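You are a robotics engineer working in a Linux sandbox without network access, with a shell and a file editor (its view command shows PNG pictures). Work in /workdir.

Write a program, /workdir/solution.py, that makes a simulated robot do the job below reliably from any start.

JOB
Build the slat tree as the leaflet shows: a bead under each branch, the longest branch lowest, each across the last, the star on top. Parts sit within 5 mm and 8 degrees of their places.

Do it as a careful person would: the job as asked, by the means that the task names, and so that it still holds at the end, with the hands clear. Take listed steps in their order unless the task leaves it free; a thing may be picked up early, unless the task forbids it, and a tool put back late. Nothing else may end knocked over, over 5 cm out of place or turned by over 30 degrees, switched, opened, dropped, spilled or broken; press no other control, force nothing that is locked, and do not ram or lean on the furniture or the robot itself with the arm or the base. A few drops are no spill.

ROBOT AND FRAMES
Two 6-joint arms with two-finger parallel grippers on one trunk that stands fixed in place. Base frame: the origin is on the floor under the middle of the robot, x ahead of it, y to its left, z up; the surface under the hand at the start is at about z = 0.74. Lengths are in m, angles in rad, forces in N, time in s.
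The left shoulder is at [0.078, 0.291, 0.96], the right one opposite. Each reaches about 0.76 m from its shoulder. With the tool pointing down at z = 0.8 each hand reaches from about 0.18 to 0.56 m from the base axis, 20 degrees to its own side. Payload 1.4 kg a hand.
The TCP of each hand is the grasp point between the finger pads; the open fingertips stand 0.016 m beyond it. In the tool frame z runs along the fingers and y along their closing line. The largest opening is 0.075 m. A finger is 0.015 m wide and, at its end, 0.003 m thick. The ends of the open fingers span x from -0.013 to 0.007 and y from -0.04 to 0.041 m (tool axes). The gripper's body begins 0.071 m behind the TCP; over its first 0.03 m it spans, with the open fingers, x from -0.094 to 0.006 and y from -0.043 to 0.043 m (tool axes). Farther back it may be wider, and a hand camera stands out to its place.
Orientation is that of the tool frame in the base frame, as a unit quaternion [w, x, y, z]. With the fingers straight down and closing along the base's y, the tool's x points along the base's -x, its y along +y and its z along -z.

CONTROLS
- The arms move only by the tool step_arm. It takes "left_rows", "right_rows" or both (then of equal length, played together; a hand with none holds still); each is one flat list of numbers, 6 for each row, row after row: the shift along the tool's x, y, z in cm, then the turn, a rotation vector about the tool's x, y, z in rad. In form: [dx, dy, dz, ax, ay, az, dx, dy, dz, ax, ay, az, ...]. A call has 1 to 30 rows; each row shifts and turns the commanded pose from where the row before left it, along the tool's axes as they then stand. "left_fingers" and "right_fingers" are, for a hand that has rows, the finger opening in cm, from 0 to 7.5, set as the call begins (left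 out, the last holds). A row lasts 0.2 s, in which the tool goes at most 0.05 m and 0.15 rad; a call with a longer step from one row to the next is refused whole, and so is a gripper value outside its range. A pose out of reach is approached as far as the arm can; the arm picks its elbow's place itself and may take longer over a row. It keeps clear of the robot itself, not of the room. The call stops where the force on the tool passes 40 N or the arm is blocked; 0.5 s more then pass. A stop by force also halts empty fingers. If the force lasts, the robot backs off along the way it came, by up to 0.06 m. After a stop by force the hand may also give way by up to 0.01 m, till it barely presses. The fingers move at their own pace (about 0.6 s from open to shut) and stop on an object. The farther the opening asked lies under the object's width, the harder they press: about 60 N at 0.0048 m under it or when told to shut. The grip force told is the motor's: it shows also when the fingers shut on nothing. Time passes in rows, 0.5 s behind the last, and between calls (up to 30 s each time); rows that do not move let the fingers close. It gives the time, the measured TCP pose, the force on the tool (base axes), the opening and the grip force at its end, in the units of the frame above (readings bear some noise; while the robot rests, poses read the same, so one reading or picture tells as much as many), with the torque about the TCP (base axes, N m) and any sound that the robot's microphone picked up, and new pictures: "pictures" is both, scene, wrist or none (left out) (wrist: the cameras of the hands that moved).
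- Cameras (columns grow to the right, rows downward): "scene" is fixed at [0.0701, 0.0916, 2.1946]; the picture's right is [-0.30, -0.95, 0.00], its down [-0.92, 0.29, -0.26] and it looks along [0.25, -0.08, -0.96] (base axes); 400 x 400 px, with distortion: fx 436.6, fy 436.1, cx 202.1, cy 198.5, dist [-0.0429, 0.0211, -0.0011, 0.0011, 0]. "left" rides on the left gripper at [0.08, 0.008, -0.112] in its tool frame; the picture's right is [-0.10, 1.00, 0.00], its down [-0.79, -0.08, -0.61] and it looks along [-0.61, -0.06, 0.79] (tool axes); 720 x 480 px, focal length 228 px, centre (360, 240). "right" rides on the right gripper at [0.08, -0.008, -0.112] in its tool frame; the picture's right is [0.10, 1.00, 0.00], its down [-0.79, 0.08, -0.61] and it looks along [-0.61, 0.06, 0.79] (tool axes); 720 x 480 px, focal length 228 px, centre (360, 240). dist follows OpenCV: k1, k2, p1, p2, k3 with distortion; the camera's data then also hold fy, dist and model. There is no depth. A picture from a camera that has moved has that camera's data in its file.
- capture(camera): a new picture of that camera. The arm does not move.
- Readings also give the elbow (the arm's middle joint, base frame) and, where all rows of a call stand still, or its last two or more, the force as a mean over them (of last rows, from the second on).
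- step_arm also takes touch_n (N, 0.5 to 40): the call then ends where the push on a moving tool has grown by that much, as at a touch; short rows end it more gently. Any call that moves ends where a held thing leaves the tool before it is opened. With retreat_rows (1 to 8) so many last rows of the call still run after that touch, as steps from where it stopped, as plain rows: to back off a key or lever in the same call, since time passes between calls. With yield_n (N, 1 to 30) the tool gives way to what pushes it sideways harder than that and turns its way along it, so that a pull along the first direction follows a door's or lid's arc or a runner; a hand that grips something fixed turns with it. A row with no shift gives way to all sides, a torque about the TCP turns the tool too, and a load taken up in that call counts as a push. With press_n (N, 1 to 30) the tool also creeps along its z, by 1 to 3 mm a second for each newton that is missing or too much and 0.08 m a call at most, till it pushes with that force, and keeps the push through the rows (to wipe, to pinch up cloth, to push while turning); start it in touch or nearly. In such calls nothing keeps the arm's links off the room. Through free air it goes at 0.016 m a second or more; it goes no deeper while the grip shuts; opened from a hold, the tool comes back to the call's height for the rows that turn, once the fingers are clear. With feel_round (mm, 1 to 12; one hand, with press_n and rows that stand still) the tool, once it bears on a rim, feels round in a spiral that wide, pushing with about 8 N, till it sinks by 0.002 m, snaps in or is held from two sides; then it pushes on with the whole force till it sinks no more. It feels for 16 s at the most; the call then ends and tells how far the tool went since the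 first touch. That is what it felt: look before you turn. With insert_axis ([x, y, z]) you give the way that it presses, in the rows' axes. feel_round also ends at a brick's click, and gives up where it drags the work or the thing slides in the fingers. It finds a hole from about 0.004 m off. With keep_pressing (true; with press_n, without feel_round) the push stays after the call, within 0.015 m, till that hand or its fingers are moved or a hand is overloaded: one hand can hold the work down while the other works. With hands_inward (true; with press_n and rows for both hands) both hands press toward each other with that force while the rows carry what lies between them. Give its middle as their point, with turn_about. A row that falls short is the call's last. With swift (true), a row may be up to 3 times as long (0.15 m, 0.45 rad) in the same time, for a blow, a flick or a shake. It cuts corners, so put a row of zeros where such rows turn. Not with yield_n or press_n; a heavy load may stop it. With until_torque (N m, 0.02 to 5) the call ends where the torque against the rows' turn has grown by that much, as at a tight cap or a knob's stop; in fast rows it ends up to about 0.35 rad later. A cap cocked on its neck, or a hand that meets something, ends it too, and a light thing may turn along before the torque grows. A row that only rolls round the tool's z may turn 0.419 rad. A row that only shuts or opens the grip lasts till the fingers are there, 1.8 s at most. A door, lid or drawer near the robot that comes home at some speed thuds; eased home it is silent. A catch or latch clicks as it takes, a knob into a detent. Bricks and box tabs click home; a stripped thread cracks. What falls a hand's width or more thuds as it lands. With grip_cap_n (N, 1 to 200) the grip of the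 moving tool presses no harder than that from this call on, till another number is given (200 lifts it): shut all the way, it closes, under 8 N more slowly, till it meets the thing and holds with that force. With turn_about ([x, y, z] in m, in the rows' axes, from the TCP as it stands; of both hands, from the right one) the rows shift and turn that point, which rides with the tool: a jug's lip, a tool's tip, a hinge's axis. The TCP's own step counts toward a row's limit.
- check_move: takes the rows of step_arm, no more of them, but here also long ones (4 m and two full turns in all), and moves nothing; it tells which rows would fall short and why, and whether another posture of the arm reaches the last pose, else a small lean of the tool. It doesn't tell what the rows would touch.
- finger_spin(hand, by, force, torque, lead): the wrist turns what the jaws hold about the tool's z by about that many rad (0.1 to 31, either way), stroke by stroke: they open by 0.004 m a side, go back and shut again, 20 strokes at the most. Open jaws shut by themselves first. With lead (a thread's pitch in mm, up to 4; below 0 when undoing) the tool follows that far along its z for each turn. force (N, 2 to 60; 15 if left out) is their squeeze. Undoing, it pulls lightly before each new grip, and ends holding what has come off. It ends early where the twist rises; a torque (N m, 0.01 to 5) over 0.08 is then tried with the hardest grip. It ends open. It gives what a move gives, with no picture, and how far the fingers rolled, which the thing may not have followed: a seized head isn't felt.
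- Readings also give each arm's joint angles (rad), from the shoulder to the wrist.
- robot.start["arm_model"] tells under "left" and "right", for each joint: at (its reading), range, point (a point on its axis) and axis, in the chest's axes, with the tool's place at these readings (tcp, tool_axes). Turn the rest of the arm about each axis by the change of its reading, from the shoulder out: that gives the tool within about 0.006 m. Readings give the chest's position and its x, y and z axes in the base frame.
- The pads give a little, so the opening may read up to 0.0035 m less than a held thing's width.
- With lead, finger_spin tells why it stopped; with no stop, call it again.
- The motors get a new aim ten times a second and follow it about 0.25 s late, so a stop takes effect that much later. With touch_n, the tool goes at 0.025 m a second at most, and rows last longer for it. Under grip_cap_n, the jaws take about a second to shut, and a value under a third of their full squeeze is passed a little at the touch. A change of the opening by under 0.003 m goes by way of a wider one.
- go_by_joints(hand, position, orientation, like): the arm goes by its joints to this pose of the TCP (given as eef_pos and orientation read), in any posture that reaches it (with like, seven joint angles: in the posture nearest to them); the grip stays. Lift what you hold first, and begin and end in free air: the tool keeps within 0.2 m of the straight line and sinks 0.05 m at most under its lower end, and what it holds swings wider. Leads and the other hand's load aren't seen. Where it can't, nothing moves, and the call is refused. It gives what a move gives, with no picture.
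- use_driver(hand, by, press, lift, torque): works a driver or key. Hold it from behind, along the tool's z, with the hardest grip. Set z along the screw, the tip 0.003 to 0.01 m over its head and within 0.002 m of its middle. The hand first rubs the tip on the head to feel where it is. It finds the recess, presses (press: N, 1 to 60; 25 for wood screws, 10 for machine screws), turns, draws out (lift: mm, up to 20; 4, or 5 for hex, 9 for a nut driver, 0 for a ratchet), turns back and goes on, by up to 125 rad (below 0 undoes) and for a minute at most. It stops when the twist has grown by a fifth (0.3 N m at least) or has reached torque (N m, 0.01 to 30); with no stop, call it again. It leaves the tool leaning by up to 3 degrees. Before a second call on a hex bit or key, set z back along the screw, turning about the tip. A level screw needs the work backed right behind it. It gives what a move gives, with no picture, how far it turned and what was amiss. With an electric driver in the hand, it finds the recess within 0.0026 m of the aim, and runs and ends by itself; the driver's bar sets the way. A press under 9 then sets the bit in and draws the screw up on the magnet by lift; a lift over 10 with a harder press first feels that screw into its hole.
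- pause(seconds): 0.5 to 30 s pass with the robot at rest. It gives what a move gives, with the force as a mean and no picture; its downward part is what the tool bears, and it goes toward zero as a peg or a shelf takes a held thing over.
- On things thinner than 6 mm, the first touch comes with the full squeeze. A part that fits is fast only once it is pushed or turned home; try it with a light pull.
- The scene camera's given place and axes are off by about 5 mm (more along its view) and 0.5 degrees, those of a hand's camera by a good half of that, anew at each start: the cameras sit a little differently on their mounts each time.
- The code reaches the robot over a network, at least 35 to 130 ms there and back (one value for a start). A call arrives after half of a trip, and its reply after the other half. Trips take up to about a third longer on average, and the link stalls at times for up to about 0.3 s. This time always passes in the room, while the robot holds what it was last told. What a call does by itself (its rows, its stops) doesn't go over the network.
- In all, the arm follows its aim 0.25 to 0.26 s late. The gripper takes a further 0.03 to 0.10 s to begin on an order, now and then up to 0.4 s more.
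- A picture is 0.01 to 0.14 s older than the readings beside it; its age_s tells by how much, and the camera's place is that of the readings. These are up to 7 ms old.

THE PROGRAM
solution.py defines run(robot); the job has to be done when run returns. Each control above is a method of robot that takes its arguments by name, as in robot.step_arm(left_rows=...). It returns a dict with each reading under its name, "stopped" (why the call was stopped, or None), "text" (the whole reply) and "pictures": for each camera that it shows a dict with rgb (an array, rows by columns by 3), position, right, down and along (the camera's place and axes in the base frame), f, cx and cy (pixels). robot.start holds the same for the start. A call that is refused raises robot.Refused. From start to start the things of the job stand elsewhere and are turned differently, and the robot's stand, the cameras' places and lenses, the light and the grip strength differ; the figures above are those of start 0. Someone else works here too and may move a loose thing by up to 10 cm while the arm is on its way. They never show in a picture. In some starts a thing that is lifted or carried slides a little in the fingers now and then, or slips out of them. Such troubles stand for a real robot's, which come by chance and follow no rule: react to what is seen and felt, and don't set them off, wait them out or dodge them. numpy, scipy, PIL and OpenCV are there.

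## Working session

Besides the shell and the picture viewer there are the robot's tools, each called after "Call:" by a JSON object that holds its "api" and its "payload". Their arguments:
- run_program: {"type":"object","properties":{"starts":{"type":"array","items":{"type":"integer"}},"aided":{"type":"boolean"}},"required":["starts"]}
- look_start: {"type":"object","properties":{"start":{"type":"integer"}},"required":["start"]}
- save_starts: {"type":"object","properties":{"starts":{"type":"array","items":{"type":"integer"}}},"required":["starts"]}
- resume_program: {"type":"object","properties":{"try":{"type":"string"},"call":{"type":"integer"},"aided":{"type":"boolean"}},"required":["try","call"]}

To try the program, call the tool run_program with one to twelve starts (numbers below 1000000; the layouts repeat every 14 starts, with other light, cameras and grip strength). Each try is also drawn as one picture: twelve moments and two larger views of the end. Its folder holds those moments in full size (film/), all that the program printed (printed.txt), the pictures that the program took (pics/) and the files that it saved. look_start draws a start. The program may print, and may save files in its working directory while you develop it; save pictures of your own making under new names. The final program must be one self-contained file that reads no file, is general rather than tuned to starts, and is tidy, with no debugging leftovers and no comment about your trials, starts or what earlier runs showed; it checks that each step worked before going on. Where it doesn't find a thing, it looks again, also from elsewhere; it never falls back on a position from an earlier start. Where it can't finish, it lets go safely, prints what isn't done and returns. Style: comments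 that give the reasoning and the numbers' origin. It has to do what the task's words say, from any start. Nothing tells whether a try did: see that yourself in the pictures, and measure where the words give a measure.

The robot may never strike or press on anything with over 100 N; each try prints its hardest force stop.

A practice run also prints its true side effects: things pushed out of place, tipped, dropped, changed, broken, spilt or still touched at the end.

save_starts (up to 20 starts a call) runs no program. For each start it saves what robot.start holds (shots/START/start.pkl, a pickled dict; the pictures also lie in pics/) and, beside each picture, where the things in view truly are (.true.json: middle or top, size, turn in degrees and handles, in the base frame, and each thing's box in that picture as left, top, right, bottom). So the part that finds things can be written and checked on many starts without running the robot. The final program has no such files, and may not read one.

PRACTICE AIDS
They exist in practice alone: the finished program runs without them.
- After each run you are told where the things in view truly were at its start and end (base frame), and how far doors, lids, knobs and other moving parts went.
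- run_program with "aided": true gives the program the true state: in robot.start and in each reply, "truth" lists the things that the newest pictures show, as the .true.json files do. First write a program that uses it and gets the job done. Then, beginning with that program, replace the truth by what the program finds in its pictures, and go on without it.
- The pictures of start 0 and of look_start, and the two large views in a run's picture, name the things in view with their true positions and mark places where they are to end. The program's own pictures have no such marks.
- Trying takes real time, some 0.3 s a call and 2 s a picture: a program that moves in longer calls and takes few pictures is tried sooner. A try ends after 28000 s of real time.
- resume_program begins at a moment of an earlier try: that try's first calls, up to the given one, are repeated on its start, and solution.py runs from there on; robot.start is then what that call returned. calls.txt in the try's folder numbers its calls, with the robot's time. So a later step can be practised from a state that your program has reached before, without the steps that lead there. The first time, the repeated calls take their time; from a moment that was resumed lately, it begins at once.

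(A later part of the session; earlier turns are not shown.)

```bash
cd /workdir; ls; cat build.sh; wc -l src/*.py
```

```text
__pycache__
build.sh
cmp.py
col.py
dev
m_scene.png
mm.py
mont.py
pics
pnp0.py
runs
shots
solution.py
src
src_017
src_020
src_022
src_023
src_024
src_025
src_026
src_027
src_028
src_e16
src_e18
start0
sum.py
v1.png
v2.png
w1.png
w10.png
w13.png
w2.png
w26.png
w5.png
#!/bin/bash
# build.sh [dev files...]: src + dev extras -> solution.py
cd /workdir; cat src/*.py "$@" > solution.py; python3 -m py_compile solution.py
   141 src/a_geom.py
   128 src/b_parts.py
   246 src/c_arm.py
   386 src/d_see.py
   232 src/e_scene.py
   275 src/f_move.py
   415 src/g_plan.py
   463 src/h_build.py
  2286 total
```

```bash
cd /workdir; cat src/a_geom.py src/b_parts.py src/c_arm.py
```

```text
import heapq
import math
from collections import namedtuple
from contextlib import suppress
from functools import cached_property
from itertools import islice, product, takewhile

import cv2
import numpy as np
from scipy.spatial import ConvexHull
from scipy.spatial.distance import cdist
from scipy.spatial.transform import Rotation

# ---------------------------------------------------------------- geometry

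DEG = math.pi / 180
UP = np.array([0.0, 0.0, 1.0])


def rot_x(a):
    c, s = math.cos(a), math.sin(a)
    return np.array([[1, 0, 0], [0, c, -s], [0, s, c]])


def rot_y(a):
    c, s = math.cos(a), math.sin(a)
    return np.array([[c, 0, s], [0, 1, 0], [-s, 0, c]])


def rot_z(a):
    c, s = math.cos(a), math.sin(a)
    return np.array([[c, -s, 0], [s, c, 0], [0, 0, 1]])


def rot(vector):
    return cv2.Rodrigues(np.array(vector, float))[0]


def rotvec(R):
    return Rotation.from_matrix(R).as_rotvec()


def pose(R=np.eye(3), p=(0, 0, 0)):
    T = np.eye(4)
    T[:3, :3], T[:3, 3] = R, p
    return T


def inv(T):
    return pose(T[:3, :3].T, -T[:3, :3].T @ T[:3, 3])


def apply(T, points):
    return points @ T[:3, :3].T + T[:3, 3]


def shifted(T, by):
    return pose(T[:3, :3], T[:3, 3] + by)


def nudge(x):
    """The pose for six numbers: a rotation vector, then a shift."""
    return pose(rot(x[:3]), x[3:])


def twists(T):
    """Turns about a pose's axes and shifts along them, as turns and shifts about the base's origin."""
    R, (x, y, z) = T[:3, :3], T[:3, 3]
    out = np.zeros((6, 6))
    out[:3, :3] = out[3:, 3:] = R
    out[3:, :3] = np.array([[0, -z, y], [z, 0, -x], [-y, x, 0]]) @ R
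    return out


def partway(A, B, share):
    """The pose at this share of the straight way from A to B."""
    return pose(A[:3, :3] @ rot(share * rotvec(A[:3, :3].T @ B[:3, :3])), (A + share * (B - A))[:3, 3])


def between(A, B, step):
    """Poses on the straight way from A (left out) to B; 1 rad counts as 0.3 m."""
    n = max(1, math.ceil(max(norm((B - A)[:3, 3]), 0.3 * norm(rotvec(A[:3, :3].T @ B[:3, :3]))) / step))
    return [partway(A, B, i / n) for i in range(1, n + 1)]


def norm(v):
    return float(np.linalg.norm(v))


def yaw_of(T):
    return math.atan2(T[1, 0], T[0, 0])


def ramp(x, low, high):
    return np.clip((x - low) / (high - low), 0, 1)


def hand_axes(yaw, lean):
    """Tool axes with a level closing line; the fingers point down and, by lean, toward yaw."""
    return rot_z(yaw) @ rot_y(math.pi - lean)


def box(xs, ys, zs):
    return np.array(list(product(xs, ys, zs)), float)


def circle(radius, z, n=24):
    a = np.arange(n) * 2 * math.pi / n
    return np.c_[radius * np.cos(a), radius * np.sin(a), np.full(n, z)]


class Solid:
    """A convex piece. It gives outlines, hides things from a camera and tells clearances."""

    def __init__(self, *corners):
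        self.corners = np.vstack(corners)
        hull = ConvexHull(self.corners)
        planes = np.unique(hull.equations.round(6), axis=0)
        self.normals, self.offsets = planes[:, :3], planes[:, 3]
        self.middle = self.corners.mean(0)
        self.radius = np.linalg.norm(self.corners - self.middle, axis=1).max()
        gap = 0.005 if np.ptp(self.corners, axis=0).min() < 0.04 else 0.02
        edges = {tuple(sorted((s[i], s[i - 1]))) for s in hull.simplices for i in range(3)}
        dots = np.vstack([np.linspace(a, b, 2 + int(norm(a - b) / gap))
                          for a, b in self.corners[sorted(edges)]])
        self.dots = dots[np.unique((dots / gap).round(), axis=0, return_index=True)[1]]

    def clearance(self, points):
        """Least distance of the points from the solid (never too large; 0.05 m at most)."""
        near = points[((points - self.middle) ** 2).sum(1) < (self.radius + 0.05) ** 2]
        return (near @ self.normals.T + self.offsets).max(1).min(initial=0.05)

    def hides(self, eye, points, grow):
        """Which points the solid, grown by a margin, hides from the eye."""
        height = self.normals @ eye + self.offsets - grow
        slope = (points - eye) @ self.normals.T + 1e-12
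        cross = -height / slope
        enter = np.where(slope < 0, cross, 0).max(1).clip(0)
        return enter < np.where(slope > 0, cross, 1).min(1).clip(max=1)


# ---------------------------------------------------------------- the kit
# All sizes are the kit's own, in m, measured in close pictures of its parts.

TABLE_Z = 0.74
TRAY_HALF, TRAY_FLOOR, TRAY_RIM = (0.153, 0.133), 0.004, 0.014
STAND_RADIUS, STAND_HEIGHT, STAND_DEPTH = 0.0625, 0.036, 0.028
TRUNK_LENGTH, TRUNK_WIDTH = 0.237, 0.010
BEAD_WIDTH, BEAD_HEIGHT = 0.027, 0.016
BRANCH_WIDTH, BRANCH_HEIGHT, BRANCH_POINT = 0.024, 0.012, 0.011
BRANCH_LENGTHS = (0.180, 0.158, 0.136, 0.114, 0.092, 0.070, 0.048)
STAR_HEIGHT, STAR_WIDTH = 0.062, 0.014


class Shape:
    """A part's form about its middle, z up as in the finished tree.

    rims: level rings on its top, as (corners, colour inside). rests: the ways in
    which it can lie, as (turn, height of the middle), the usual one first.
    period: the turn about z after which it looks the same.
    """

    def __init__(self, kind, solids, width=0.0, height=0.0, rests=(), period=0.0, rims=(), length=0.0):
        self.kind, self.solids, self.width, self.height = kind, solids, width, height
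        self.rests, self.period, self.rims, self.length = rests, period, rims, length
        self.corners = np.vstack([s.corners for s in solids])
        self.dots = np.vstack([s.dots for s in solids])
        self.name = f"{length * 1000:.0f} mm branch" if kind == "branch" else kind

    def pieces(self, T):
        return [(solid, T) for solid in self.solids]

    @cached_property
    def core(self):
        """The shape less 3 mm all round: free even where the part is measured to lie against something."""
        return Shape(self.kind, [Solid(self.corners * (1 - 0.003 / abs(self.corners).max(0)))])


def square(side, z):
    return box((-side / 2, side / 2), (-side / 2, side / 2), [z])


def branch_shape(length):
    x, y, z = length / 2, BRANCH_WIDTH / 2, BRANCH_HEIGHT / 2
    slat = Solid(box((-x, x), [0], (-z, z)), box((BRANCH_POINT - x, x - BRANCH_POINT), (-y, y), (-z, z)))
    return Shape("branch", [slat], BRANCH_WIDTH, BRANCH_HEIGHT, [(np.eye(3), z), (rot_x(90 * DEG), y)],
                 math.pi, [(square(0.0105, z), "dark")], length)


def star_solids():
    """Five points (radii 29 and 14 mm, 33 mm up) on a round socket (24 mm wide, 18 mm high)."""
    foot = -STAR_HEIGHT / 2
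    kite = np.array([[r * math.sin(a), y, r * math.cos(a)] for y in (-STAR_WIDTH / 2, STAR_WIDTH / 2)
                     for r, a in ((0.029, 0), (0.014, 36 * DEG), (0.014, -36 * DEG), (0, 0))])
    points = [Solid(kite @ rot_y(72 * DEG * k) + (foot + 0.033) * UP) for k in range(5)]
    return points + [Solid(circle(0.012, foot), circle(0.012, foot + 0.018))]


STAND = Shape("stand", [Solid(*(circle(STAND_RADIUS, z * STAND_HEIGHT) for z in (-0.5, 0.5)))],
              2 * STAND_RADIUS, STAND_HEIGHT, [(np.eye(3), STAND_HEIGHT / 2)], math.pi / 2,
              [(circle(0.0603, STAND_HEIGHT / 2, 48), "light"), (square(0.0105, STAND_HEIGHT / 2 - 0.001), "dark")])
# Both ends of the trunk taper to half its width over their last 4 mm.
TRUNK = Shape("trunk", [Solid(*(square(side * TRUNK_WIDTH, end * (TRUNK_LENGTH / 2 - back))
                                for end in (-1, 1) for side, back in ((0.5, 0), (1, 0.004))))],
              TRUNK_WIDTH, TRUNK_LENGTH, [(rot_y(90 * DEG), TRUNK_WIDTH / 2)], math.pi / 2)
BEAD = Shape("bead", [Solid(*(circle(math.sqrt(BEAD_WIDTH ** 2 / 4 - z * z), z)
                              for z in np.linspace(-0.5, 0.5, 7) * BEAD_HEIGHT))],
             BEAD_WIDTH, BEAD_HEIGHT, [(np.eye(3), BEAD_HEIGHT / 2), (rot_x(65 * DEG), 0.012)],
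             0.0, [(circle(0.0075, BEAD_HEIGHT / 2), "dark")])
BRANCHES = [branch_shape(length) for length in BRANCH_LENGTHS]
STAR = Shape("star", star_solids(), STAR_WIDTH, STAR_HEIGHT,
             [(np.eye(3), STAR_HEIGHT / 2), (rot_x(96.5 * DEG), 0.0105)], math.pi)
# The leaflet's order: stand, trunk, then a bead and a branch seven times, then the star.
STACK = [shape for branch in BRANCHES for shape in (BEAD, branch)] + [STAR]
KIT = [STAND, TRUNK] + STACK


class Estimate:
    """A pose that a fit may change: a first guess, and how far off it may be (rad, m, own axes).

    With a parent (the hand that holds a part, the trunk that bears it) it rides on that.
    """

    parent = None

    def expect(self, local, spread=np.zeros(6)):
        self.guess, self.spread, self.x = local, np.array(spread, float), np.zeros(6)
        self.update()
        return self

    def update(self):
        self.local = self.guess @ nudge(self.x * self.spread)

    @property
    def T(self):
        return self.parent.T @ self.local if self.parent else self.local

    def levers(self):
        """For each estimate that it depends on, how that one's numbers move it."""
        return {self: twists(self.T) * self.spread, **(self.parent.levers() if self.parent else {})}


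class Part(Estimate):
    def __init__(self, shape, local, parent=None):
        self.shape, self.parent = shape, parent
        self.lay_at = []  # the poses from which it was taken
        self.expect(local)

    def loosen(self, shift, turn, rise=0.0, tilt=0.0):
        """Let a fit move it: level shift, turn about the vertical, rise and tilt."""
        vertical = np.arange(3) == abs(self.T[2, :3]).argmax()
        return self.allow(self.local, np.where(vertical, turn, tilt), np.where(vertical, rise, shift))

    def pinch(self, local, shift, turn):
        """Let a fit slide and turn it between the pads; across them it is held to 0.5 mm and a degree."""
        across = abs(local[1, :3]) > 0.9
        return self.allow(local, np.where(across, turn, 0.015), np.where(across, 0.0005, shift))

    def allow(self, local, turns, shifts):
        return self.expect(local, np.r_[turns * [1, 1, self.shape.period > 0], shifts])

    @property
    def xy(self):
        return self.T[:2, 3]

    def pieces(self):
        return self.shape.pieces(self.T)


# ---------------------------------------------------------------- the arms

JOINTS = [0, 1, 3, 4, 5, 6]  # of the seven readings, the third belongs to no real joint
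# Link sizes, as arm_model gives them: the two shoulder axes lie 0.02 m apart, then come
# upper arm, forearm, the wrist's link and the TCP's place from the wrist's last two axes.
SHOULDER, UPPER_ARM, FOREARM, WRIST = 0.02, 0.264, np.array([0.245, 0, 0.06]), 0.074
TCP_OFFSET = np.array([0.044, 0, 0.1663])
STRAIGHT = math.atan2(FOREARM[2], FOREARM[0])  # the elbow's reading at full stretch
SHUT, OPEN = 0.0, 0.075
BACKLASH = 0.0023  # rad either way in the first joint's gear, which no weight takes up
LINK_MASSES = (1.2, 1.0, 0.45, 0.4, 0.6)  # rough, in kg: the calibration scales their effect
LINK_SOLIDS = (Solid(box((-0.035, 0.035), (-0.045, 0.045), (0, 0.30))),
               Solid(box((-0.03, 0.28), (-0.04, 0.04), (0.025, 0.095))),
               Solid(box((-0.03, 0.105), (-0.035, 0.035), (-0.03, 0.10))))
# Gripper body (the task's figures), wrist motor, and the camera with its rod, in tool axes.
HAND_SOLIDS = [Solid(box((-0.094, 0.006), (-0.05, 0.05), (-0.101, -0.071))),
               Solid(box((-0.09, -0.014), (-0.03, 0.03), (-0.17, -0.10)))]
CAMERA_SOLIDS = [Solid(box((-0.012, 0.012), (-0.02, 0.02), (-0.022, 0)) @ rot_y(38 * DEG) + [0.08, 0, -0.112]),
                 Solid(box((-0.014, 0.08), (-0.012, 0.012), (-0.135, -0.118)))]
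# A fingertip's outline as its camera sees it; y counts outward from the pad.
FINGER_LINE = np.array([[5.5, 19.6, -40], [5.5, 7.7, -11.6], [5.5, 2.8, 15.7],
                        [5.5, 0.45, 15.7], [-9.0, 0.45, 15.7], [-39.0, 0.45, -30]]) / 1000
FINGER_SOLIDS = {side: [Solid(*(box((back, 0.0055), (0, side * thick), [z]) for back, thick, z in pair))
                        for pair in (((-0.009, 0.003, 0.0157), (-0.027, 0.008, -0.012)),
                                     ((-0.027, 0.008, -0.012), (-0.052, 0.024, -0.05)),
                                     ((-0.052, 0.024, -0.05), (-0.094, 0.036, -0.074)))]
                 for side in (-1, 1)}
# The robot's own chest: the shelf that bears both arms, and the scene camera's mast on it.
CHEST = Shape("chest", [Solid(box((-0.1, 0.164), (-0.43, 0.43), (0.8, 0.86)), box((-0.1, 0.154), (-0.43, 0.43), [0.79])),
                        Solid(box((-0.1, 0.06), (-0.07, 0.07), (0.86, 1.5)))])

# What lies between the motors' readings and the true pose, as (usual value, spread): the
# joints' zeros; their give under gravity (per N m), play under gravity and give under
# friction; the tilt of the arm's foot and the TCP's error in the middle of its workspace;
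# the camera's seat. The spreads cover the task's "some millimetres and 2 to 6 degrees";
# the survey fits all of it anew.
ERRORS = {"zero": (np.zeros(6), np.array([0.4, 0.8, 0.8, 3, 2.5, 2.5]) * DEG),
          "sag": (np.array([0, 0.04, 0.06, 0.22, 0.03, 0]) * DEG, np.array([0, 0.03, 0.07, 0.12, 0.1, 0]) * DEG),
          "play": (np.array([0, 0, 0, 0.1, 0.13, 0]) * DEG, np.array([0, 0, 0, 0.08, 0.07, 0]) * DEG),
          "drag": (np.array([0, -0.13, -0.12, -0.09, -0.15, -0.08]), np.full(6, 0.05)),
          "foot": (np.array([0, -0.9 * DEG, 0, 0, 0, 0]), np.r_[0.4 * DEG, 0.5 * DEG, 0, 0.002, 0.002, 0.001]),
          "camera": (np.zeros(6), np.repeat([0.25 * DEG, 0.003], 3))}
ERROR_MEAN, ERROR_SPREAD = (np.array([pair[i] for pair in ERRORS.values()]) for i in (0, 1))


def finger_pieces(tool, opening):
    return [(solid, shifted(tool, tool[:3, 1] * side * opening / 2))
            for side, solids in FINGER_SOLIDS.items() for solid in solids]


def body_pieces(tool, camera=True):
    return [(solid, tool) for solid in HAND_SOLIDS + CAMERA_SOLIDS * camera]


def hand_pieces(tool, opening, camera=True):
    return finger_pieces(tool, opening) + body_pieces(tool, camera)


HAND_DOTS = np.vstack([apply(T, np.vstack([s.corners, s.dots[::4]])) for s, T in hand_pieces(np.eye(4), 0.06)])


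class Mishap(Exception):
    """A step did not work; it is taken up anew after a fresh look."""


class Posture:
    """One reading of an arm, with all that its true pose depends on."""

    def __init__(self, arm, reply, before=None):
        w, x, y, z = reply[arm.name + "_orientation"]
        self.read = pose(Rotation.from_quat([x, y, z, w]).as_matrix(), reply[arm.name + "_eef_pos"])
        self.q = arm.solve(self.read)[0]
        if before:
            self.q[0] = np.clip(before.q[0], self.q[0] - BACKLASH, self.q[0] + BACKLASH)
        self.opening = reply[arm.name + "_gripper_width"]
        self.force = np.array(reply[arm.name + "_contact_force"])
        self.lag = np.zeros(6)


class Arm:
    def __init__(self, name, start):
        self.name, self.side = name, 1 if name == "left" else -1
        model = start["arm_model"][name]
        self.limits = np.array(model["range"])[JOINTS]
        self.foot = np.array(start["chest position"]) + np.array(model["point"][0]) * [1, 1, 0]
        self.now = Posture(self, start)
        self.aim = self.now.read  # rows count from the commanded pose
        self.heading = np.zeros(6)  # from -1 to 1, the way that each joint last went
        self.trim = np.zeros(3)  # by how much the tool has to be aimed beyond its goal hereabouts
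        picture = start["pictures"][name]
        axes = Rotation.from_matrix(np.array([picture[k] for k in ("right", "down", "along")]).T)
        self.given_mount = inv(self.now.read) @ pose(axes.as_matrix(), picture["position"])
        self.middle = pose(hand_axes(0, 0), [0.35, 0.3 * self.side, 0.9])
        self.x = np.zeros(ERROR_MEAN.size)
        self.white = None
        self.held, self.taken = None, None  # a part, and the grip with which it was taken
        self.tries, self.drift = 0, np.zeros(3)  # to mount that part, and the level miss of the last one
        self.failed = []  # tool poses at which a step went wrong
        self.update()

    def update(self):
        self.errors = dict(zip(ERRORS, ERROR_MEAN + ERROR_SPREAD * self.x.reshape(-1, 6)))
        self.tilt = pose(rot(self.errors["foot"][:3]), self.foot) @ pose(p=-self.foot)
        self.mount = self.given_mount @ nudge(self.errors["camera"])
        # Degrees at the wrist would be centimetres at the TCP, which is off by millimetres
        # only: so the readings hold a shift that makes up for them.
        q = self.solve(self.middle)[0]
        self.shift = self.errors["foot"][3:] + (self.middle - self.bent_frames(q)[-1])[:3, 3]
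        levers = self.bent_levers(q, 0)
        self.shift_levers = np.eye(3, ERROR_MEAN.size, 27) - levers[3:] - np.cross(levers[:3].T, self.middle[:3, 3]).T

    def frames(self, q):
        """Frames of upper arm, forearm, wrist and tool for these joint angles."""
        R = rot_z(-self.side * q[0])
        upper = pose(R @ rot_y(q[1]), self.foot + SHOULDER * R[:, 0])
        fore = upper @ pose(rot_y(q[2] - math.pi / 2), UPPER_ARM * UP)
        wrist = fore @ pose(rot_y(q[3]), FOREARM)
        R = rot_z(self.side * (q[4] - math.pi / 2)) @ rot_x(-self.side * q[5]) @ rot_y(math.pi / 2)
        return upper, fore, wrist, wrist @ pose(R, R @ TCP_OFFSET + [WRIST, 0, 0])

    def solve(self, tool):
        """Joint angles (elbow up) for a tool pose, and how much of the arm's length is to spare."""
        R = tool[:3, :3]
        x, y, z = tool[:3, 3] - R @ TCP_OFFSET - self.foot
        bearing = math.atan2(y, x)
        R = rot_z(-bearing) @ R
        pitch = math.pi / 2 + math.atan2(-R[0, 2], -R[2, 2])
        swing = math.asin(max(-1, min(1, R[1, 2])))
        R = (rot_y(pitch) @ rot_z(swing)).T @ R
        out, up = math.hypot(x, y) - SHOULDER - WRIST * math.cos(pitch), z + WRIST * math.sin(pitch)
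        a, b, span = UPPER_ARM, norm(FOREARM), math.hypot(out, up)
        raised = math.atan2(up, out) + math.acos(min(1, (a * a + span * span - b * b) / (2 * a * span)))
        fore = (math.atan2(up - a * math.sin(raised), out - a * math.cos(raised))
                - math.atan2(FOREARM[2], FOREARM[0]))
        q = np.array([-self.side * bearing, math.pi / 2 - raised, raised - fore, pitch + fore,
                      math.pi / 2 + self.side * swing, -self.side * math.atan2(R[2, 1], R[1, 1])])
        return q, a + b - span

    def gravity(self, q):
        """The torque of the arm's weight about each joint."""
        upper, fore, wrist, tool = self.frames(q)
        joints = [upper[:3, 3], fore[:3, 3], wrist[:3, 3], apply(tool, -TCP_OFFSET)]
        centres = np.array([(a + b) / 2 for a, b in zip(joints, joints[1:])]
                           + [joints[3] + d * tool[:3, 2] for d in (0.016, 0.076)])
        torque = np.zeros(6)
        for j, axis in enumerate([upper[:3, 1]] * 3 + [self.side * wrist[:3, 2]]):
            lever = np.dot(LINK_MASSES[j:], centres[j:] - joints[j])
            torque[j + 1] = 9.8 * (lever[0] * axis[1] - lever[1] * axis[0])
        return torque

    def slack(self, q):
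        """True joint angles less the motors', at rest."""
        torque = self.gravity(q)
        return self.errors["zero"] + self.errors["sag"] * torque + self.errors["play"] * np.tanh(torque / 0.1)

    def bent_frames(self, q, lag=0):
        return [self.tilt @ T for T in self.frames(q + self.slack(q) + self.errors["drag"] * lag)]

    def outward(self, q):
        """The direction from the shoulder to the wrist."""
        return rot_z(-self.side * q[0]) @ rot_y(q[1] + (q[2] - STRAIGHT) / 2)[:, 2]

    def true_frames(self, q, lag=0):
        """Where the links truly are at these motor angles.

        The joints bring the shift about in one linear step. Toward full stretch, where the
        elbow turns far for it, that step falls short by shift^2 / (4 * length to spare).
        """
        out, spare = self.outward(q), (UPPER_ARM + norm(FOREARM)) * (1 - math.cos((q[2] - STRAIGHT) / 2))
        shift = self.shift - out * (self.shift @ out) ** 2 / (4 * spare + 0.004)
        return [shifted(T, shift) for T in self.bent_frames(q, lag)]

    def true_tool(self, posture):
        return self.true_frames(posture.q, posture.lag)[-1]

    def bent_levers(self, q, lag):
        upper, fore, wrist, tool = self.bent_frames(q)
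        knuckle, torque = apply(tool, -TCP_OFFSET), self.gravity(q)
        axes = np.array([-self.side * UP, upper[:3, 1], fore[:3, 1], wrist[:3, 1],
                         self.side * wrist[:3, 2], -self.side * tool[:3, 2]])
        points = [self.foot, upper[:3, 3], fore[:3, 3], wrist[:3, 3], knuckle, knuckle]
        blocks = [np.c_[axes, np.cross(points, axes)].T * k for k in (1, torque, np.tanh(torque / 0.1), lag)]
        return np.hstack(blocks + [twists(pose(p=self.foot))[:, :3], np.zeros((6, 9))])

    def levers(self, posture):
        """How each of the errors moves the tool."""
        levers = self.bent_levers(posture.q, posture.lag)
        levers[3:] += self.shift_levers
        return levers * ERROR_SPREAD.ravel()

    @property
    def tool(self):
        return self.true_tool(self.now)

    def holds(self):
        """Whether the fingers are still held apart by what they took."""
        return bool(self.held) and self.taken.width / 2 < self.now.opening < self.taken.width + 0.004

    def widest(self):
        """The fingers' opening for a look: the wider, the less they hide."""
        return self.now.opening if self.held else OPEN

    def mishap(self, tool, what):
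        self.failed.append(tool)
        return Mishap(f"the {self.name} hand {what}")

    def motors_for(self, tool):
        """Motor angles that truly bring the tool there, and the leeway left to the arm's limits.

        Leeway is in rad; 1 mm of length to spare, or of distance from the arm itself, counts as 0.01 rad.
        """
        true, spare = self.solve(inv(self.tilt) @ tool)
        leeway = min(10 * spare, self.joint_room(true) + 0.03)  # the hard stops lie 0.03 rad beyond the ranges
        out = self.outward(true)
        along = self.shift @ out
        spare += along
        leeway = min(leeway, 10 * (spare - 1.05 * abs(along)))  # beyond that, a farther aim brings the hand back
        if leeway < 0:
            return true, leeway
        short = (spare + 0.001 - math.sqrt((spare + 0.001) ** 2 - along ** 2)) / 2  # as in true_frames
        q = self.solve(inv(self.tilt) @ shifted(tool, short * out - self.shift))[0]
        q = q - self.slack(q)
        return q, min(leeway, self.joint_room(q), max(0, 10 * self.body_room(q)) if tool[0, 3] < 0.33 else 1)

    def joint_room(self, q):
        return min((q - self.limits[:, 0]).min(), (self.limits[:, 1] - q).min())

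    def body_room(self, q):
        """How much nearer the hand may come to the chest or its own arm; going by its readings, the robot halts there."""
        upper, fore, _, tool = self.frames(q)
        hand = apply(tool, HAND_DOTS)
        spine = np.vstack([np.linspace(self.foot - 0.08 * UP, self.foot, 3), np.linspace(upper[:3, 3], fore[:3, 3], 9)])
        # It keeps about 7 mm from the shelf and 55 mm from the axes of the arm's foot and upper arm.
        return min(CHEST.solids[0].clearance(hand) - 0.007, cdist(hand, spine).min() - 0.055)

    def links(self, tool):
        """The solids of the arm behind the hand, with the tool at this pose."""
        return list(zip(LINK_SOLIDS, self.true_frames(self.motors_for(tool)[0])))

    def pieces(self, q=None, load=True):
        """The arm's solids and those of what it holds, at these motor angles or as it stands."""
        *links, tool = self.true_frames(self.now.q if q is None else q)
        held = self.held.shape.pieces(tool @ self.held.local) if load and self.held else []
        return list(zip(LINK_SOLIDS, links)) + hand_pieces(tool, self.now.opening) + held
```

```bash
cd /workdir; cat src/d_see.py
```

```text
# ---------------------------------------------------------------- seeing

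VIEW_SPREAD = np.repeat([0.15 * DEG, 0.0006], 3)  # what the calibrated arm model leaves open
EDGE_NOISE = 0.4  # px
UNSEEN = 0.5  # how likely a pixel behind the hand or beyond the picture has a sought colour
UNUSUAL = 0.1  # by how much better a fallen part has to fit its picture than one that lies as usual


def tint(rgb):
    """log(R/G) and log(G/B): they tell colours apart however bright the light is."""
    logs = np.log(cv2.GaussianBlur(rgb.astype(np.float32), (0, 0), 0.6) + 4)
    return logs[..., :2] - logs[..., 1:]


def likeness(kind, maps):
    """From 0 to 1, how well pixels have a kind of part's colour.

    Against the grey table the tints are: branch -0.17, 0.28; bead 0.15, 0.25;
    stand 0.22, 0.33; trunk and bark 0.19, 0.16; star 0.24, 0.85.
    """
    red, yellow = maps[..., 1], maps[..., 2]
    if kind == "branch":
        return ramp(-red, 0.03, 0.13) * ramp(yellow, 0, 0.1)
    if kind == "star":
        return ramp(yellow, 0.3, 0.6) * ramp(red, 0.03, 0.1)
    if kind == "trunk":
        return ramp(red, 0.04, 0.15) * ramp(red - 0.62 * yellow, -0.02, 0.04)
    return ramp(red + 0.3 * yellow, 0.06, 0.18) * ramp(red - 0.36 * yellow, -0.01, 0.02)


def hull_of(pixels):
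    return cv2.convexHull(np.float32(pixels))[:, 0]


def summit(curves, at):
    """The places of the curves' peaks near these indices, between the samples."""
    at = at.clip(1, curves.shape[1] - 2)
    a, b, c = (curves[np.arange(len(at)), at + k] for k in (-1, 0, 1))
    return at + np.clip(0.5 * (a - c) / np.minimum(a - 2 * b + c, -1e-6), -1, 1)


def unhidden(eye, points, pieces):
    """Which of these points lie behind none of the pieces."""
    seen = np.ones(len(points), bool)
    if len(points) and pieces:
        rays = points - eye
        rays /= np.linalg.norm(rays, axis=1)[:, None]
        middles = np.array([apply(T, solid.middle) for solid, T in pieces]) - eye
        miss = (middles ** 2).sum(1) - (middles @ rays.T).max(1).clip(0) ** 2
        for (solid, T), squared in zip(pieces, miss):
            if squared < (solid.radius + 0.003) ** 2:
                back = inv(T)
                seen &= ~solid.hides(apply(back, eye), apply(back, points), 0.0012)
    return seen


class View(Estimate):
    """A hand camera's picture. Its pose T is that of the tool when it was taken."""

    def __init__(self, arm, picture, other):
        self.arm, self.posture = arm, arm.now
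        self.f, self.centre = picture["f"], np.array([picture["cx"], picture["cy"]]) - 0.5
        rgb = picture["rgb"]
        self.size = np.array(rgb.shape[1::-1])
        self.expect(np.eye(4), VIEW_SPREAD)
        self.other_arm = other.pieces(load=False)
        tints = tint(rgb)
        if arm.white is None:  # the camera's colour cast, from the table's brighter half
            u, v = self.pixels_of(box(np.arange(0.3, 0.7, 0.01), np.arange(-0.4, 0.4, 0.01), [TABLE_Z])).T
            light = rgb[v, u].max(1)
            arm.white = np.median(tints[v, u][(light > np.percentile(light[light < 235], 30)) & (light < 235)], 0)
        self.maps = np.dstack([rgb @ np.float32([0.299, 0.587, 0.114]), tints - arm.white])

    def update(self):
        super().update()
        self.tool = self.arm.true_tool(self.posture) @ self.local
        self.camera = self.tool @ self.arm.mount
        self.eye = self.camera[:3, 3]

    @property
    def T(self):
        return self.tool

    def levers(self):
        return {self: twists(self.T) * self.spread, self.arm: self.arm_levers}

    @cached_property
    def arm_levers(self):
        return self.arm.levers(self.posture)

    def camera_levers(self):
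        seat = twists(self.camera) * ERROR_SPREAD[-1]
        return {**self.levers(), self.arm: np.hstack([self.arm_levers[:, :-6], seat])}

    def ahead(self, points):
        return (points - self.eye) @ self.camera[:3, :3]

    def project(self, points):
        Q = self.ahead(points)
        return Q[..., :2] / np.maximum(Q[..., 2:], 1e-3) * self.f + self.centre

    def frames(self, pixels, border=4):
        return ((pixels > border) & (pixels < self.size - 1 - border)).all(-1)

    def pixels_of(self, points):
        pixels = self.project(points)
        return pixels[self.frames(pixels)].round().astype(int)

    def drop(self, pixels, z):
        """Where the pixels' rays meet the level z (far away for rays that rise)."""
        rays = np.c_[(np.atleast_2d(pixels) - self.centre) / self.f, np.ones(np.size(pixels) // 2)] @ self.camera[:3, :3].T
        return self.eye + rays * (self.eye[2] - z) / np.maximum(-rays[:, 2:], 1e-3)

    def robot(self):
        slider = body_pieces(self.T @ pose(p=0.006 * UP), camera=False)[:1]  # it stands 5 mm out of the gripper's body
        return hand_pieces(self.T, self.posture.opening, camera=False) + slider + self.other_arm

    def cover(self, pieces, grow):
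        """A mask of the pixels that the pieces cover, grown by so many pixels."""
        mask = np.zeros(self.maps.shape[:2], np.uint8)
        for solid, T in pieces:
            points = apply(T, np.vstack([solid.corners, solid.dots]))
            points = points[self.ahead(points)[:, 2] > 0.005]
            if len(points):
                cv2.fillConvexPoly(mask, np.int32(hull_of(self.project(points)).round()), 1)
        return cv2.dilate(mask, np.ones((2 * grow + 1,) * 2)) > 0

    def along(self, corners, gap=2.5):
        """Points every few pixels on the corners' outline, and its outward normals in the picture."""
        depth, pixels = self.ahead(corners)[:, 2], self.project(corners)
        if depth.min() < 0.01:
            return np.zeros((0, 3)), np.zeros((0, 2))
        a = cv2.convexHull(np.float32(pixels), returnPoints=False)[:, 0]
        b = np.roll(a, -1)
        sides = pixels[b] - pixels[a]
        lengths = np.linalg.norm(sides, axis=1) + 1e-9
        ends = np.cumsum(lengths)
        spots = np.arange(gap / 2, ends[-1], max(gap, ends[-1] / 400))
        k = np.searchsorted(ends, spots)
        a, b, share = a[k], b[k], 1 - (ends[k] - spots) / lengths[k]
        share = share * depth[a] / (share * depth[a] + (1 - share) * depth[b])
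        points = corners[a] + (corners[b] - corners[a]) * share[:, None]
        inside = self.frames(self.project(points))
        return points[inside], (sides[k, ::-1] * [1, -1] / lengths[k, None])[inside]

    def edges(self, kind, pixels, normals, reach):
        """Search along the normals for a part's edge; gives the edge's pixels and where there was one.

        Colour tells which edge is the part's, but is blurred; brightness then tells its exact place.
        """
        steps = np.arange(-reach - 3, reach + 3.1, 0.5)
        lines = pixels[:, None] + normals[:, None] * steps[:, None]
        profiles = sum(cv2.remap(self.maps, np.float32(lines + normals[:, None, ::-1] * [side, -side]), None,
                                 cv2.INTER_CUBIC, borderMode=cv2.BORDER_REPLICATE) for side in (-1, 0, 1)) / 3
        steps, each = steps[6:-6], np.arange(len(pixels))
        slope = profiles[:, 7:-5, 0] - profiles[:, 5:-7, 0]
        if kind in ("dark", "light"):
            slope = slope if kind == "dark" else -slope
            best = slope.argmax(1)
            found = (slope[each, best] > 8) & (best > 0) & (best < len(steps) - 1)
            place = summit(slope, best)
        else:
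            total = np.cumsum(likeness(kind, profiles), axis=1)
            fall = (total[:, 5:-7] - total[:, :-12] - total[:, 11:-1] + total[:, 6:-6]) / 5
            rough = (fall - 0.1 * abs(steps) / reach).argmax(1)
            found, slope = fall[each, rough] > 0.35, abs(slope)
            # Before a thing of its own colour, a step of a sixth in brightness has to do; grain stays under that.
            alike = (total[:, 5:-7] - total[:, :-12] > 3) & (total[:, 11:-1] - total[:, 6:-6] > 3)
            contrast = alike * slope / (profiles[:, 6:-6, 0] + 20) * (1 - 0.3 * abs(steps) / reach)
            rough, found = np.where(found, rough, contrast.argmax(1)), found | (contrast.max(1) > 0.08)
            best = (slope * np.exp(-0.5 * ((steps - steps[rough, None]) / 1.3) ** 2)).argmax(1)
            place = np.where(slope[each, best] > 5, summit(slope, best), summit(fall, rough))
        return pixels + normals * (steps[0] + 0.5 * place)[:, None], found


class Marks:
    """Points of a thing (its own axes) and the pixels where a view shows them.

    Only the miss along each normal counts. Neighbours on an outline err alike, so
    many of them weigh little more than a few.
    """

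    def __init__(self, view, thing, points, pixels, normals, noise, sought=np.zeros((0, 3)), circular=False, kind=None):
        self.view, self.thing, self.points, self.pixels, self.normals = view, thing, points, pixels, normals
        self.noise, self.sought, self.circular, self.kind = noise, sought, circular, kind
        self.weight = (1 + len(points) / 10) ** -0.7 / noise ** 2

    def misses(self):
        return ((self.view.project(apply(self.thing.T, self.points)) - self.pixels) * self.normals).sum(1)

    def hits(self):
        return np.exp(-0.5 * self.misses() ** 2)

    def equations(self):
        """Normal equations for a small motion of the thing against the camera; far misses weigh little."""
        view, misses, T = self.view, self.misses(), self.thing.T
        points = apply(T, self.points)
        Q = view.ahead(points)
        pull = np.c_[self.normals, -(self.normals * Q[:, :2]).sum(1) / Q[:, 2]] * view.f / Q[:, 2:]
        pull = pull @ view.camera[:3, :3].T
        J = np.c_[np.cross(points, pull), pull, misses]
        if self.circular:  # a circle tells nothing about a turn round its axis
            J[:, :3] -= np.outer(J[:, :6] @ twists(T)[:, 2], T[:3, 2])
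        weights = self.weight / (1 + (misses / (2 * self.noise)) ** 2)
        common = weights @ J  # blur moves all of an outline in or out: that much tells nothing
        both = (J.T * weights) @ J - np.outer(common, common) / (weights.sum() + EDGE_NOISE ** -2)
        return both[:6, :6], both[:6, 6]


def agreement(marks, thing, beyond=0.0):
    """The share of a thing's visible outline that the pictures bear out, and that outline's size.

    With beyond, only what lies farther than that from its middle counts.
    """
    mine = [m for m in marks if m.thing is thing]
    sought = sum((np.linalg.norm(m.sought, axis=1) > beyond).sum() for m in mine)
    return sum(m.hits() @ (np.linalg.norm(m.points, axis=1) > beyond) for m in mine) / max(sought, 1), sought


def borne_out(marks, part):
    """Whether a part is where it should be: then it shows 0.5 to 0.9 of its outline, else under 0.2.

    A slat that has moved along itself still shows its sides, so the outermost bits in view must show too.
    """
    # A branch's end is its point; the blunt trunk's is its last 2 mm.
    end, needed, few = (0.002, 0.4, 3) if part.shape is TRUNK else (BRANCH_POINT, 0.25, 6)
    farthest = max((norm(point) for m in marks if m.thing is part for point in m.sought), default=0)
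    ends, size = agreement(marks, part, farthest - end)
    return agreement(marks, part)[0] > 0.3 and (ends > needed or size < few)


def fit(marks, free, rounds=3):
    """Gauss-Newton: change the free estimates (arms before views) till the marks agree."""
    ends = np.cumsum([len(e.x) for e in free])
    columns = {e: np.arange(end - len(e.x), end) for e, end in zip(free, ends)}
    for _ in range(rounds):
        H, g = np.eye(ends[-1]), np.concatenate([e.x for e in free])
        for m in marks:
            levers = m.thing.levers()
            for e, lever in m.view.camera_levers().items():
                levers[e] = levers.get(e, 0) - lever
            used = [e for e in levers if e in columns]
            if used and len(m.points):
                A, b = m.equations()
                L, at = np.hstack([levers[e] for e in used]), np.concatenate([columns[e] for e in used])
                H[np.ix_(at, at)] += L.T @ A @ L
                g[at] += L.T @ b
        step = np.linalg.solve(H, g)
        for e in free:
            e.x = e.x - step[columns[e]]
            e.update()


def trace(view, part, scene, reach):
    """Marks on a part's outline and rims, sought within so many pixels of where it should be."""
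    T, shape = part.T, part.shape
    if not view.frames(view.project(apply(T, shape.dots))).any():
        return []
    eye = apply(inv(T), view.eye)
    hiders = view.robot() + [piece for p in scene if p is not part for piece in p.pieces()]
    lines = [(solid.corners, shape.kind) for solid in shape.solids]
    flattened = view.f * (abs(eye[2]) - shape.height / 2) / (eye @ eye)  # px for 1 m on its top face
    lines += [(rim * [1, 1, np.sign(eye[2])], kind) for rim, kind in shape.rims if np.ptp(rim[:, 0]) * flattened > 3.5]
    marks = []
    for corners, kind in lines:
        points, normals = view.along(apply(T, corners))
        seen, own = unhidden(view.eye, points, hiders), apply(inv(T), points)
        for solid in shape.solids:
            if kind == shape.kind and solid.corners is not corners:
                seen &= ~solid.hides(eye, 2 * own - eye, 0.0002)
        if seen.any():
            pixels, found = view.edges(kind, view.project(points[seen]), normals[seen],
                                       reach if kind == shape.kind else min(reach, 3))
            rough = 0.001 * view.f / norm(eye) * (shape is STAND and kind != "dark")  # the bark is uneven
            marks.append(Marks(view, part, own[seen][found], pixels[found], normals[seen][found],
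                               max(EDGE_NOISE, reach / 5, rough), own[seen], len(corners) >= 16, kind))
    return marks


def trace_fingers(view, reach):
    """Marks on the black fingers' outline: they tell how the camera sits on the hand."""
    spans = ((0.1, 0.85, 10), (0.2, 0.9, 8), (0.4, 0.6, 3), (0.3, 0.7, 3), (0.1, 1, 14))
    line = FINGER_LINE + [0, view.posture.opening / 2, 0]
    points, ways = (np.array(column) for column in zip(
        *((a + (b - a) * share, b - a) for a, b, span in zip(line, line[1:], spans) for share in np.linspace(*span))))
    points, ways = np.vstack([points, points * [1, -1, 1]]), np.vstack([ways, ways * [-1, 1, -1]])
    pixels = view.project(apply(view.T, points))
    normals = (view.project(apply(view.T, points + ways / 100)) - pixels)[:, ::-1] * [-1, 1]
    normals /= np.linalg.norm(normals, axis=1)[:, None]
    pixels, found = view.edges("dark", pixels, normals, reach)
    return Marks(view, view, points[found], pixels[found], normals[found], max(EDGE_NOISE, reach / 5))


def match(views, parts, scene, free, reaches):
    """Trace the parts and fit, seeking more narrowly each time; gives the last marks."""
    for reach in reaches:
        marks = [m for view in views for part in parts for m in trace(view, part, scene, reach)]
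        fit(marks, free, 2)
    return marks


def lying(shape, rest, yaw, xy, floor):
    """The pose of a part that lies in one of its ways, its length along yaw."""
    turn, height = shape.rests[rest]
    return pose(rot_z(yaw) @ turn, [*xy, floor + height])


def guesses(view, outline, shapes, fallen):
    """For a blob's outline: the shapes and poses that could show so, each with its overlap."""
    floor = TABLE_Z + TRAY_FLOOR / 2
    xy, (length, width), angle = cv2.minAreaRect(np.float32(view.drop(outline, floor + 0.007)[:, :2]))
    yaw, area = (angle + 90 * (width > length)) * DEG, cv2.contourArea(outline)
    if norm(xy - view.eye[:2]) > min(0.55, 3.5 * (view.eye[2] - floor)):
        return
    for shape in shapes:
        for rest in range(len(shape.rests) if fallen else 1):
            turns = 12 if shape is STAR or (shape is BEAD and rest) else 1
            for turn in np.arange(turns) * math.pi * (1 + rest) / turns:
                T = lying(shape, rest, yaw + turn, xy, floor)
                for _ in range(2):
                    model = hull_of(view.project(apply(T, shape.corners)))
                    if not 0.4 < cv2.contourArea(model) / area < 2.5:
                        break
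                    spots = [view.drop(o, T[2, 3]) for o in (outline, model)]
                    T = shifted(T, np.subtract(*((s.min(0) + s.max(0)) / 2 for s in spots)))
                else:
                    model = hull_of(view.project(apply(T, shape.corners)))
                    common = cv2.intersectConvexConvex(outline, model)[0]
                    yield common / (area + cv2.contourArea(model) - common), rest, Part(shape, T)


def swept_guesses(view, outline, shapes, possible, unknown):
    """As guesses, for a blob that is only a bit of a slat: the line through it with the most possible and unknown pixels."""
    level, yaws, step = TABLE_Z + TRAY_RIM, np.arange(180) * DEG, 0.002
    spot = np.r_[cv2.minAreaRect(np.float32(view.drop(outline, level)[:, :2]))[0], level]
    for shape in shapes if norm(spot - view.eye) < 0.5 else ():
        count = round(np.ptp(shape.corners, axis=0).max() / step)
        line = box(np.arange(-count, count) * step, np.array([-0.3, 0, 0.3]) * shape.width, [0])
        pixels = np.float32([view.project(spot + line @ rot_z(yaw).T) for yaw in yaws])
        sums = cv2.remap(np.float32(np.dstack([possible, unknown])), pixels, None, cv2.INTER_LINEAR,
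                         borderValue=(UNSEEN, 0)).cumsum(1)[:, ::3]
        shares = (sums[:, count:] - sums[:, :-count]) / (3 * count)
        turn, start = np.unravel_index(shares.sum(2).argmax(), shares.shape[:2])
        middle = spot + (start - count / 2) * step * rot_z(yaws[turn])[:, 0]
        if shares[turn, start, 1] > 0.2:
            yield shares[turn, start, 0], 0, Part(shape, pose(rot_z(yaws[turn]) @ shape.rests[0][0], middle))


def blobs(view, mask, blind):
    """The outlines of a mask's patches, and whether each is wholly in view."""
    mask = cv2.morphologyEx(np.uint8(mask), cv2.MORPH_OPEN, cv2.getStructuringElement(cv2.MORPH_CROSS, (3, 3)))
    for contour in cv2.findContours(mask, cv2.RETR_EXTERNAL, cv2.CHAIN_APPROX_NONE)[0]:
        pixels = contour[:, 0]
        if cv2.contourArea(pixels) >= 25:
            whole = view.frames(pixels, 1).all() and not blind[tuple(pixels.T[::-1])].any()
            yield hull_of(np.vstack([pixels + d for d in ((0.5, 0), (-0.5, 0), (0, 0.5), (0, -0.5))])), whole


def suspects(view, shapes, known, fallen):
    """For each patch of these shapes' colours that no known part explains, its guesses."""
    blind = view.cover(view.robot(), 2)
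    for kind in sorted({shape.kind for shape in shapes}):
        sought = [shape for shape in dict.fromkeys(shapes) if shape.kind == kind]
        alike = [piece for p in known if (p.shape.kind == "branch") == (kind == "branch") for piece in p.pieces()]
        coloured = (likeness(kind, view.maps) > 0.5) & (view.maps[..., 0] > 12)
        unknown = coloured & ~view.cover(alike, 2)
        for outline, whole in blobs(view, unknown, blind):
            if whole:
                yield guesses(view, outline, sought, fallen)
            if fallen and kind in ("branch", "trunk"):
                yield swept_guesses(view, outline, sought, np.where(blind, UNSEEN, coloured), unknown & ~blind)


def sightings(view, shapes, known=(), fallen=False):
    """Parts of these shapes that a view shows, other than the known ones, with their scores."""
    seen = []
    for options in suspects(view, shapes, known, fallen):
        scored = []
        for overlap, rest, part in sorted(options, key=lambda option: UNUSUAL * option[1] - option[0])[:4]:
            if overlap > 0.55:
                marks = match([view], [part], known, [part.loosen(0.005, 0.15, 0.004, 0.05)], (4, 3, 2))
                scored.append((agreement(marks, part)[0] - UNUSUAL * rest, part))
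        seen += sorted((s for s in scored if s[0] > 0.55), key=lambda s: -s[0])[:1]
    return seen
```

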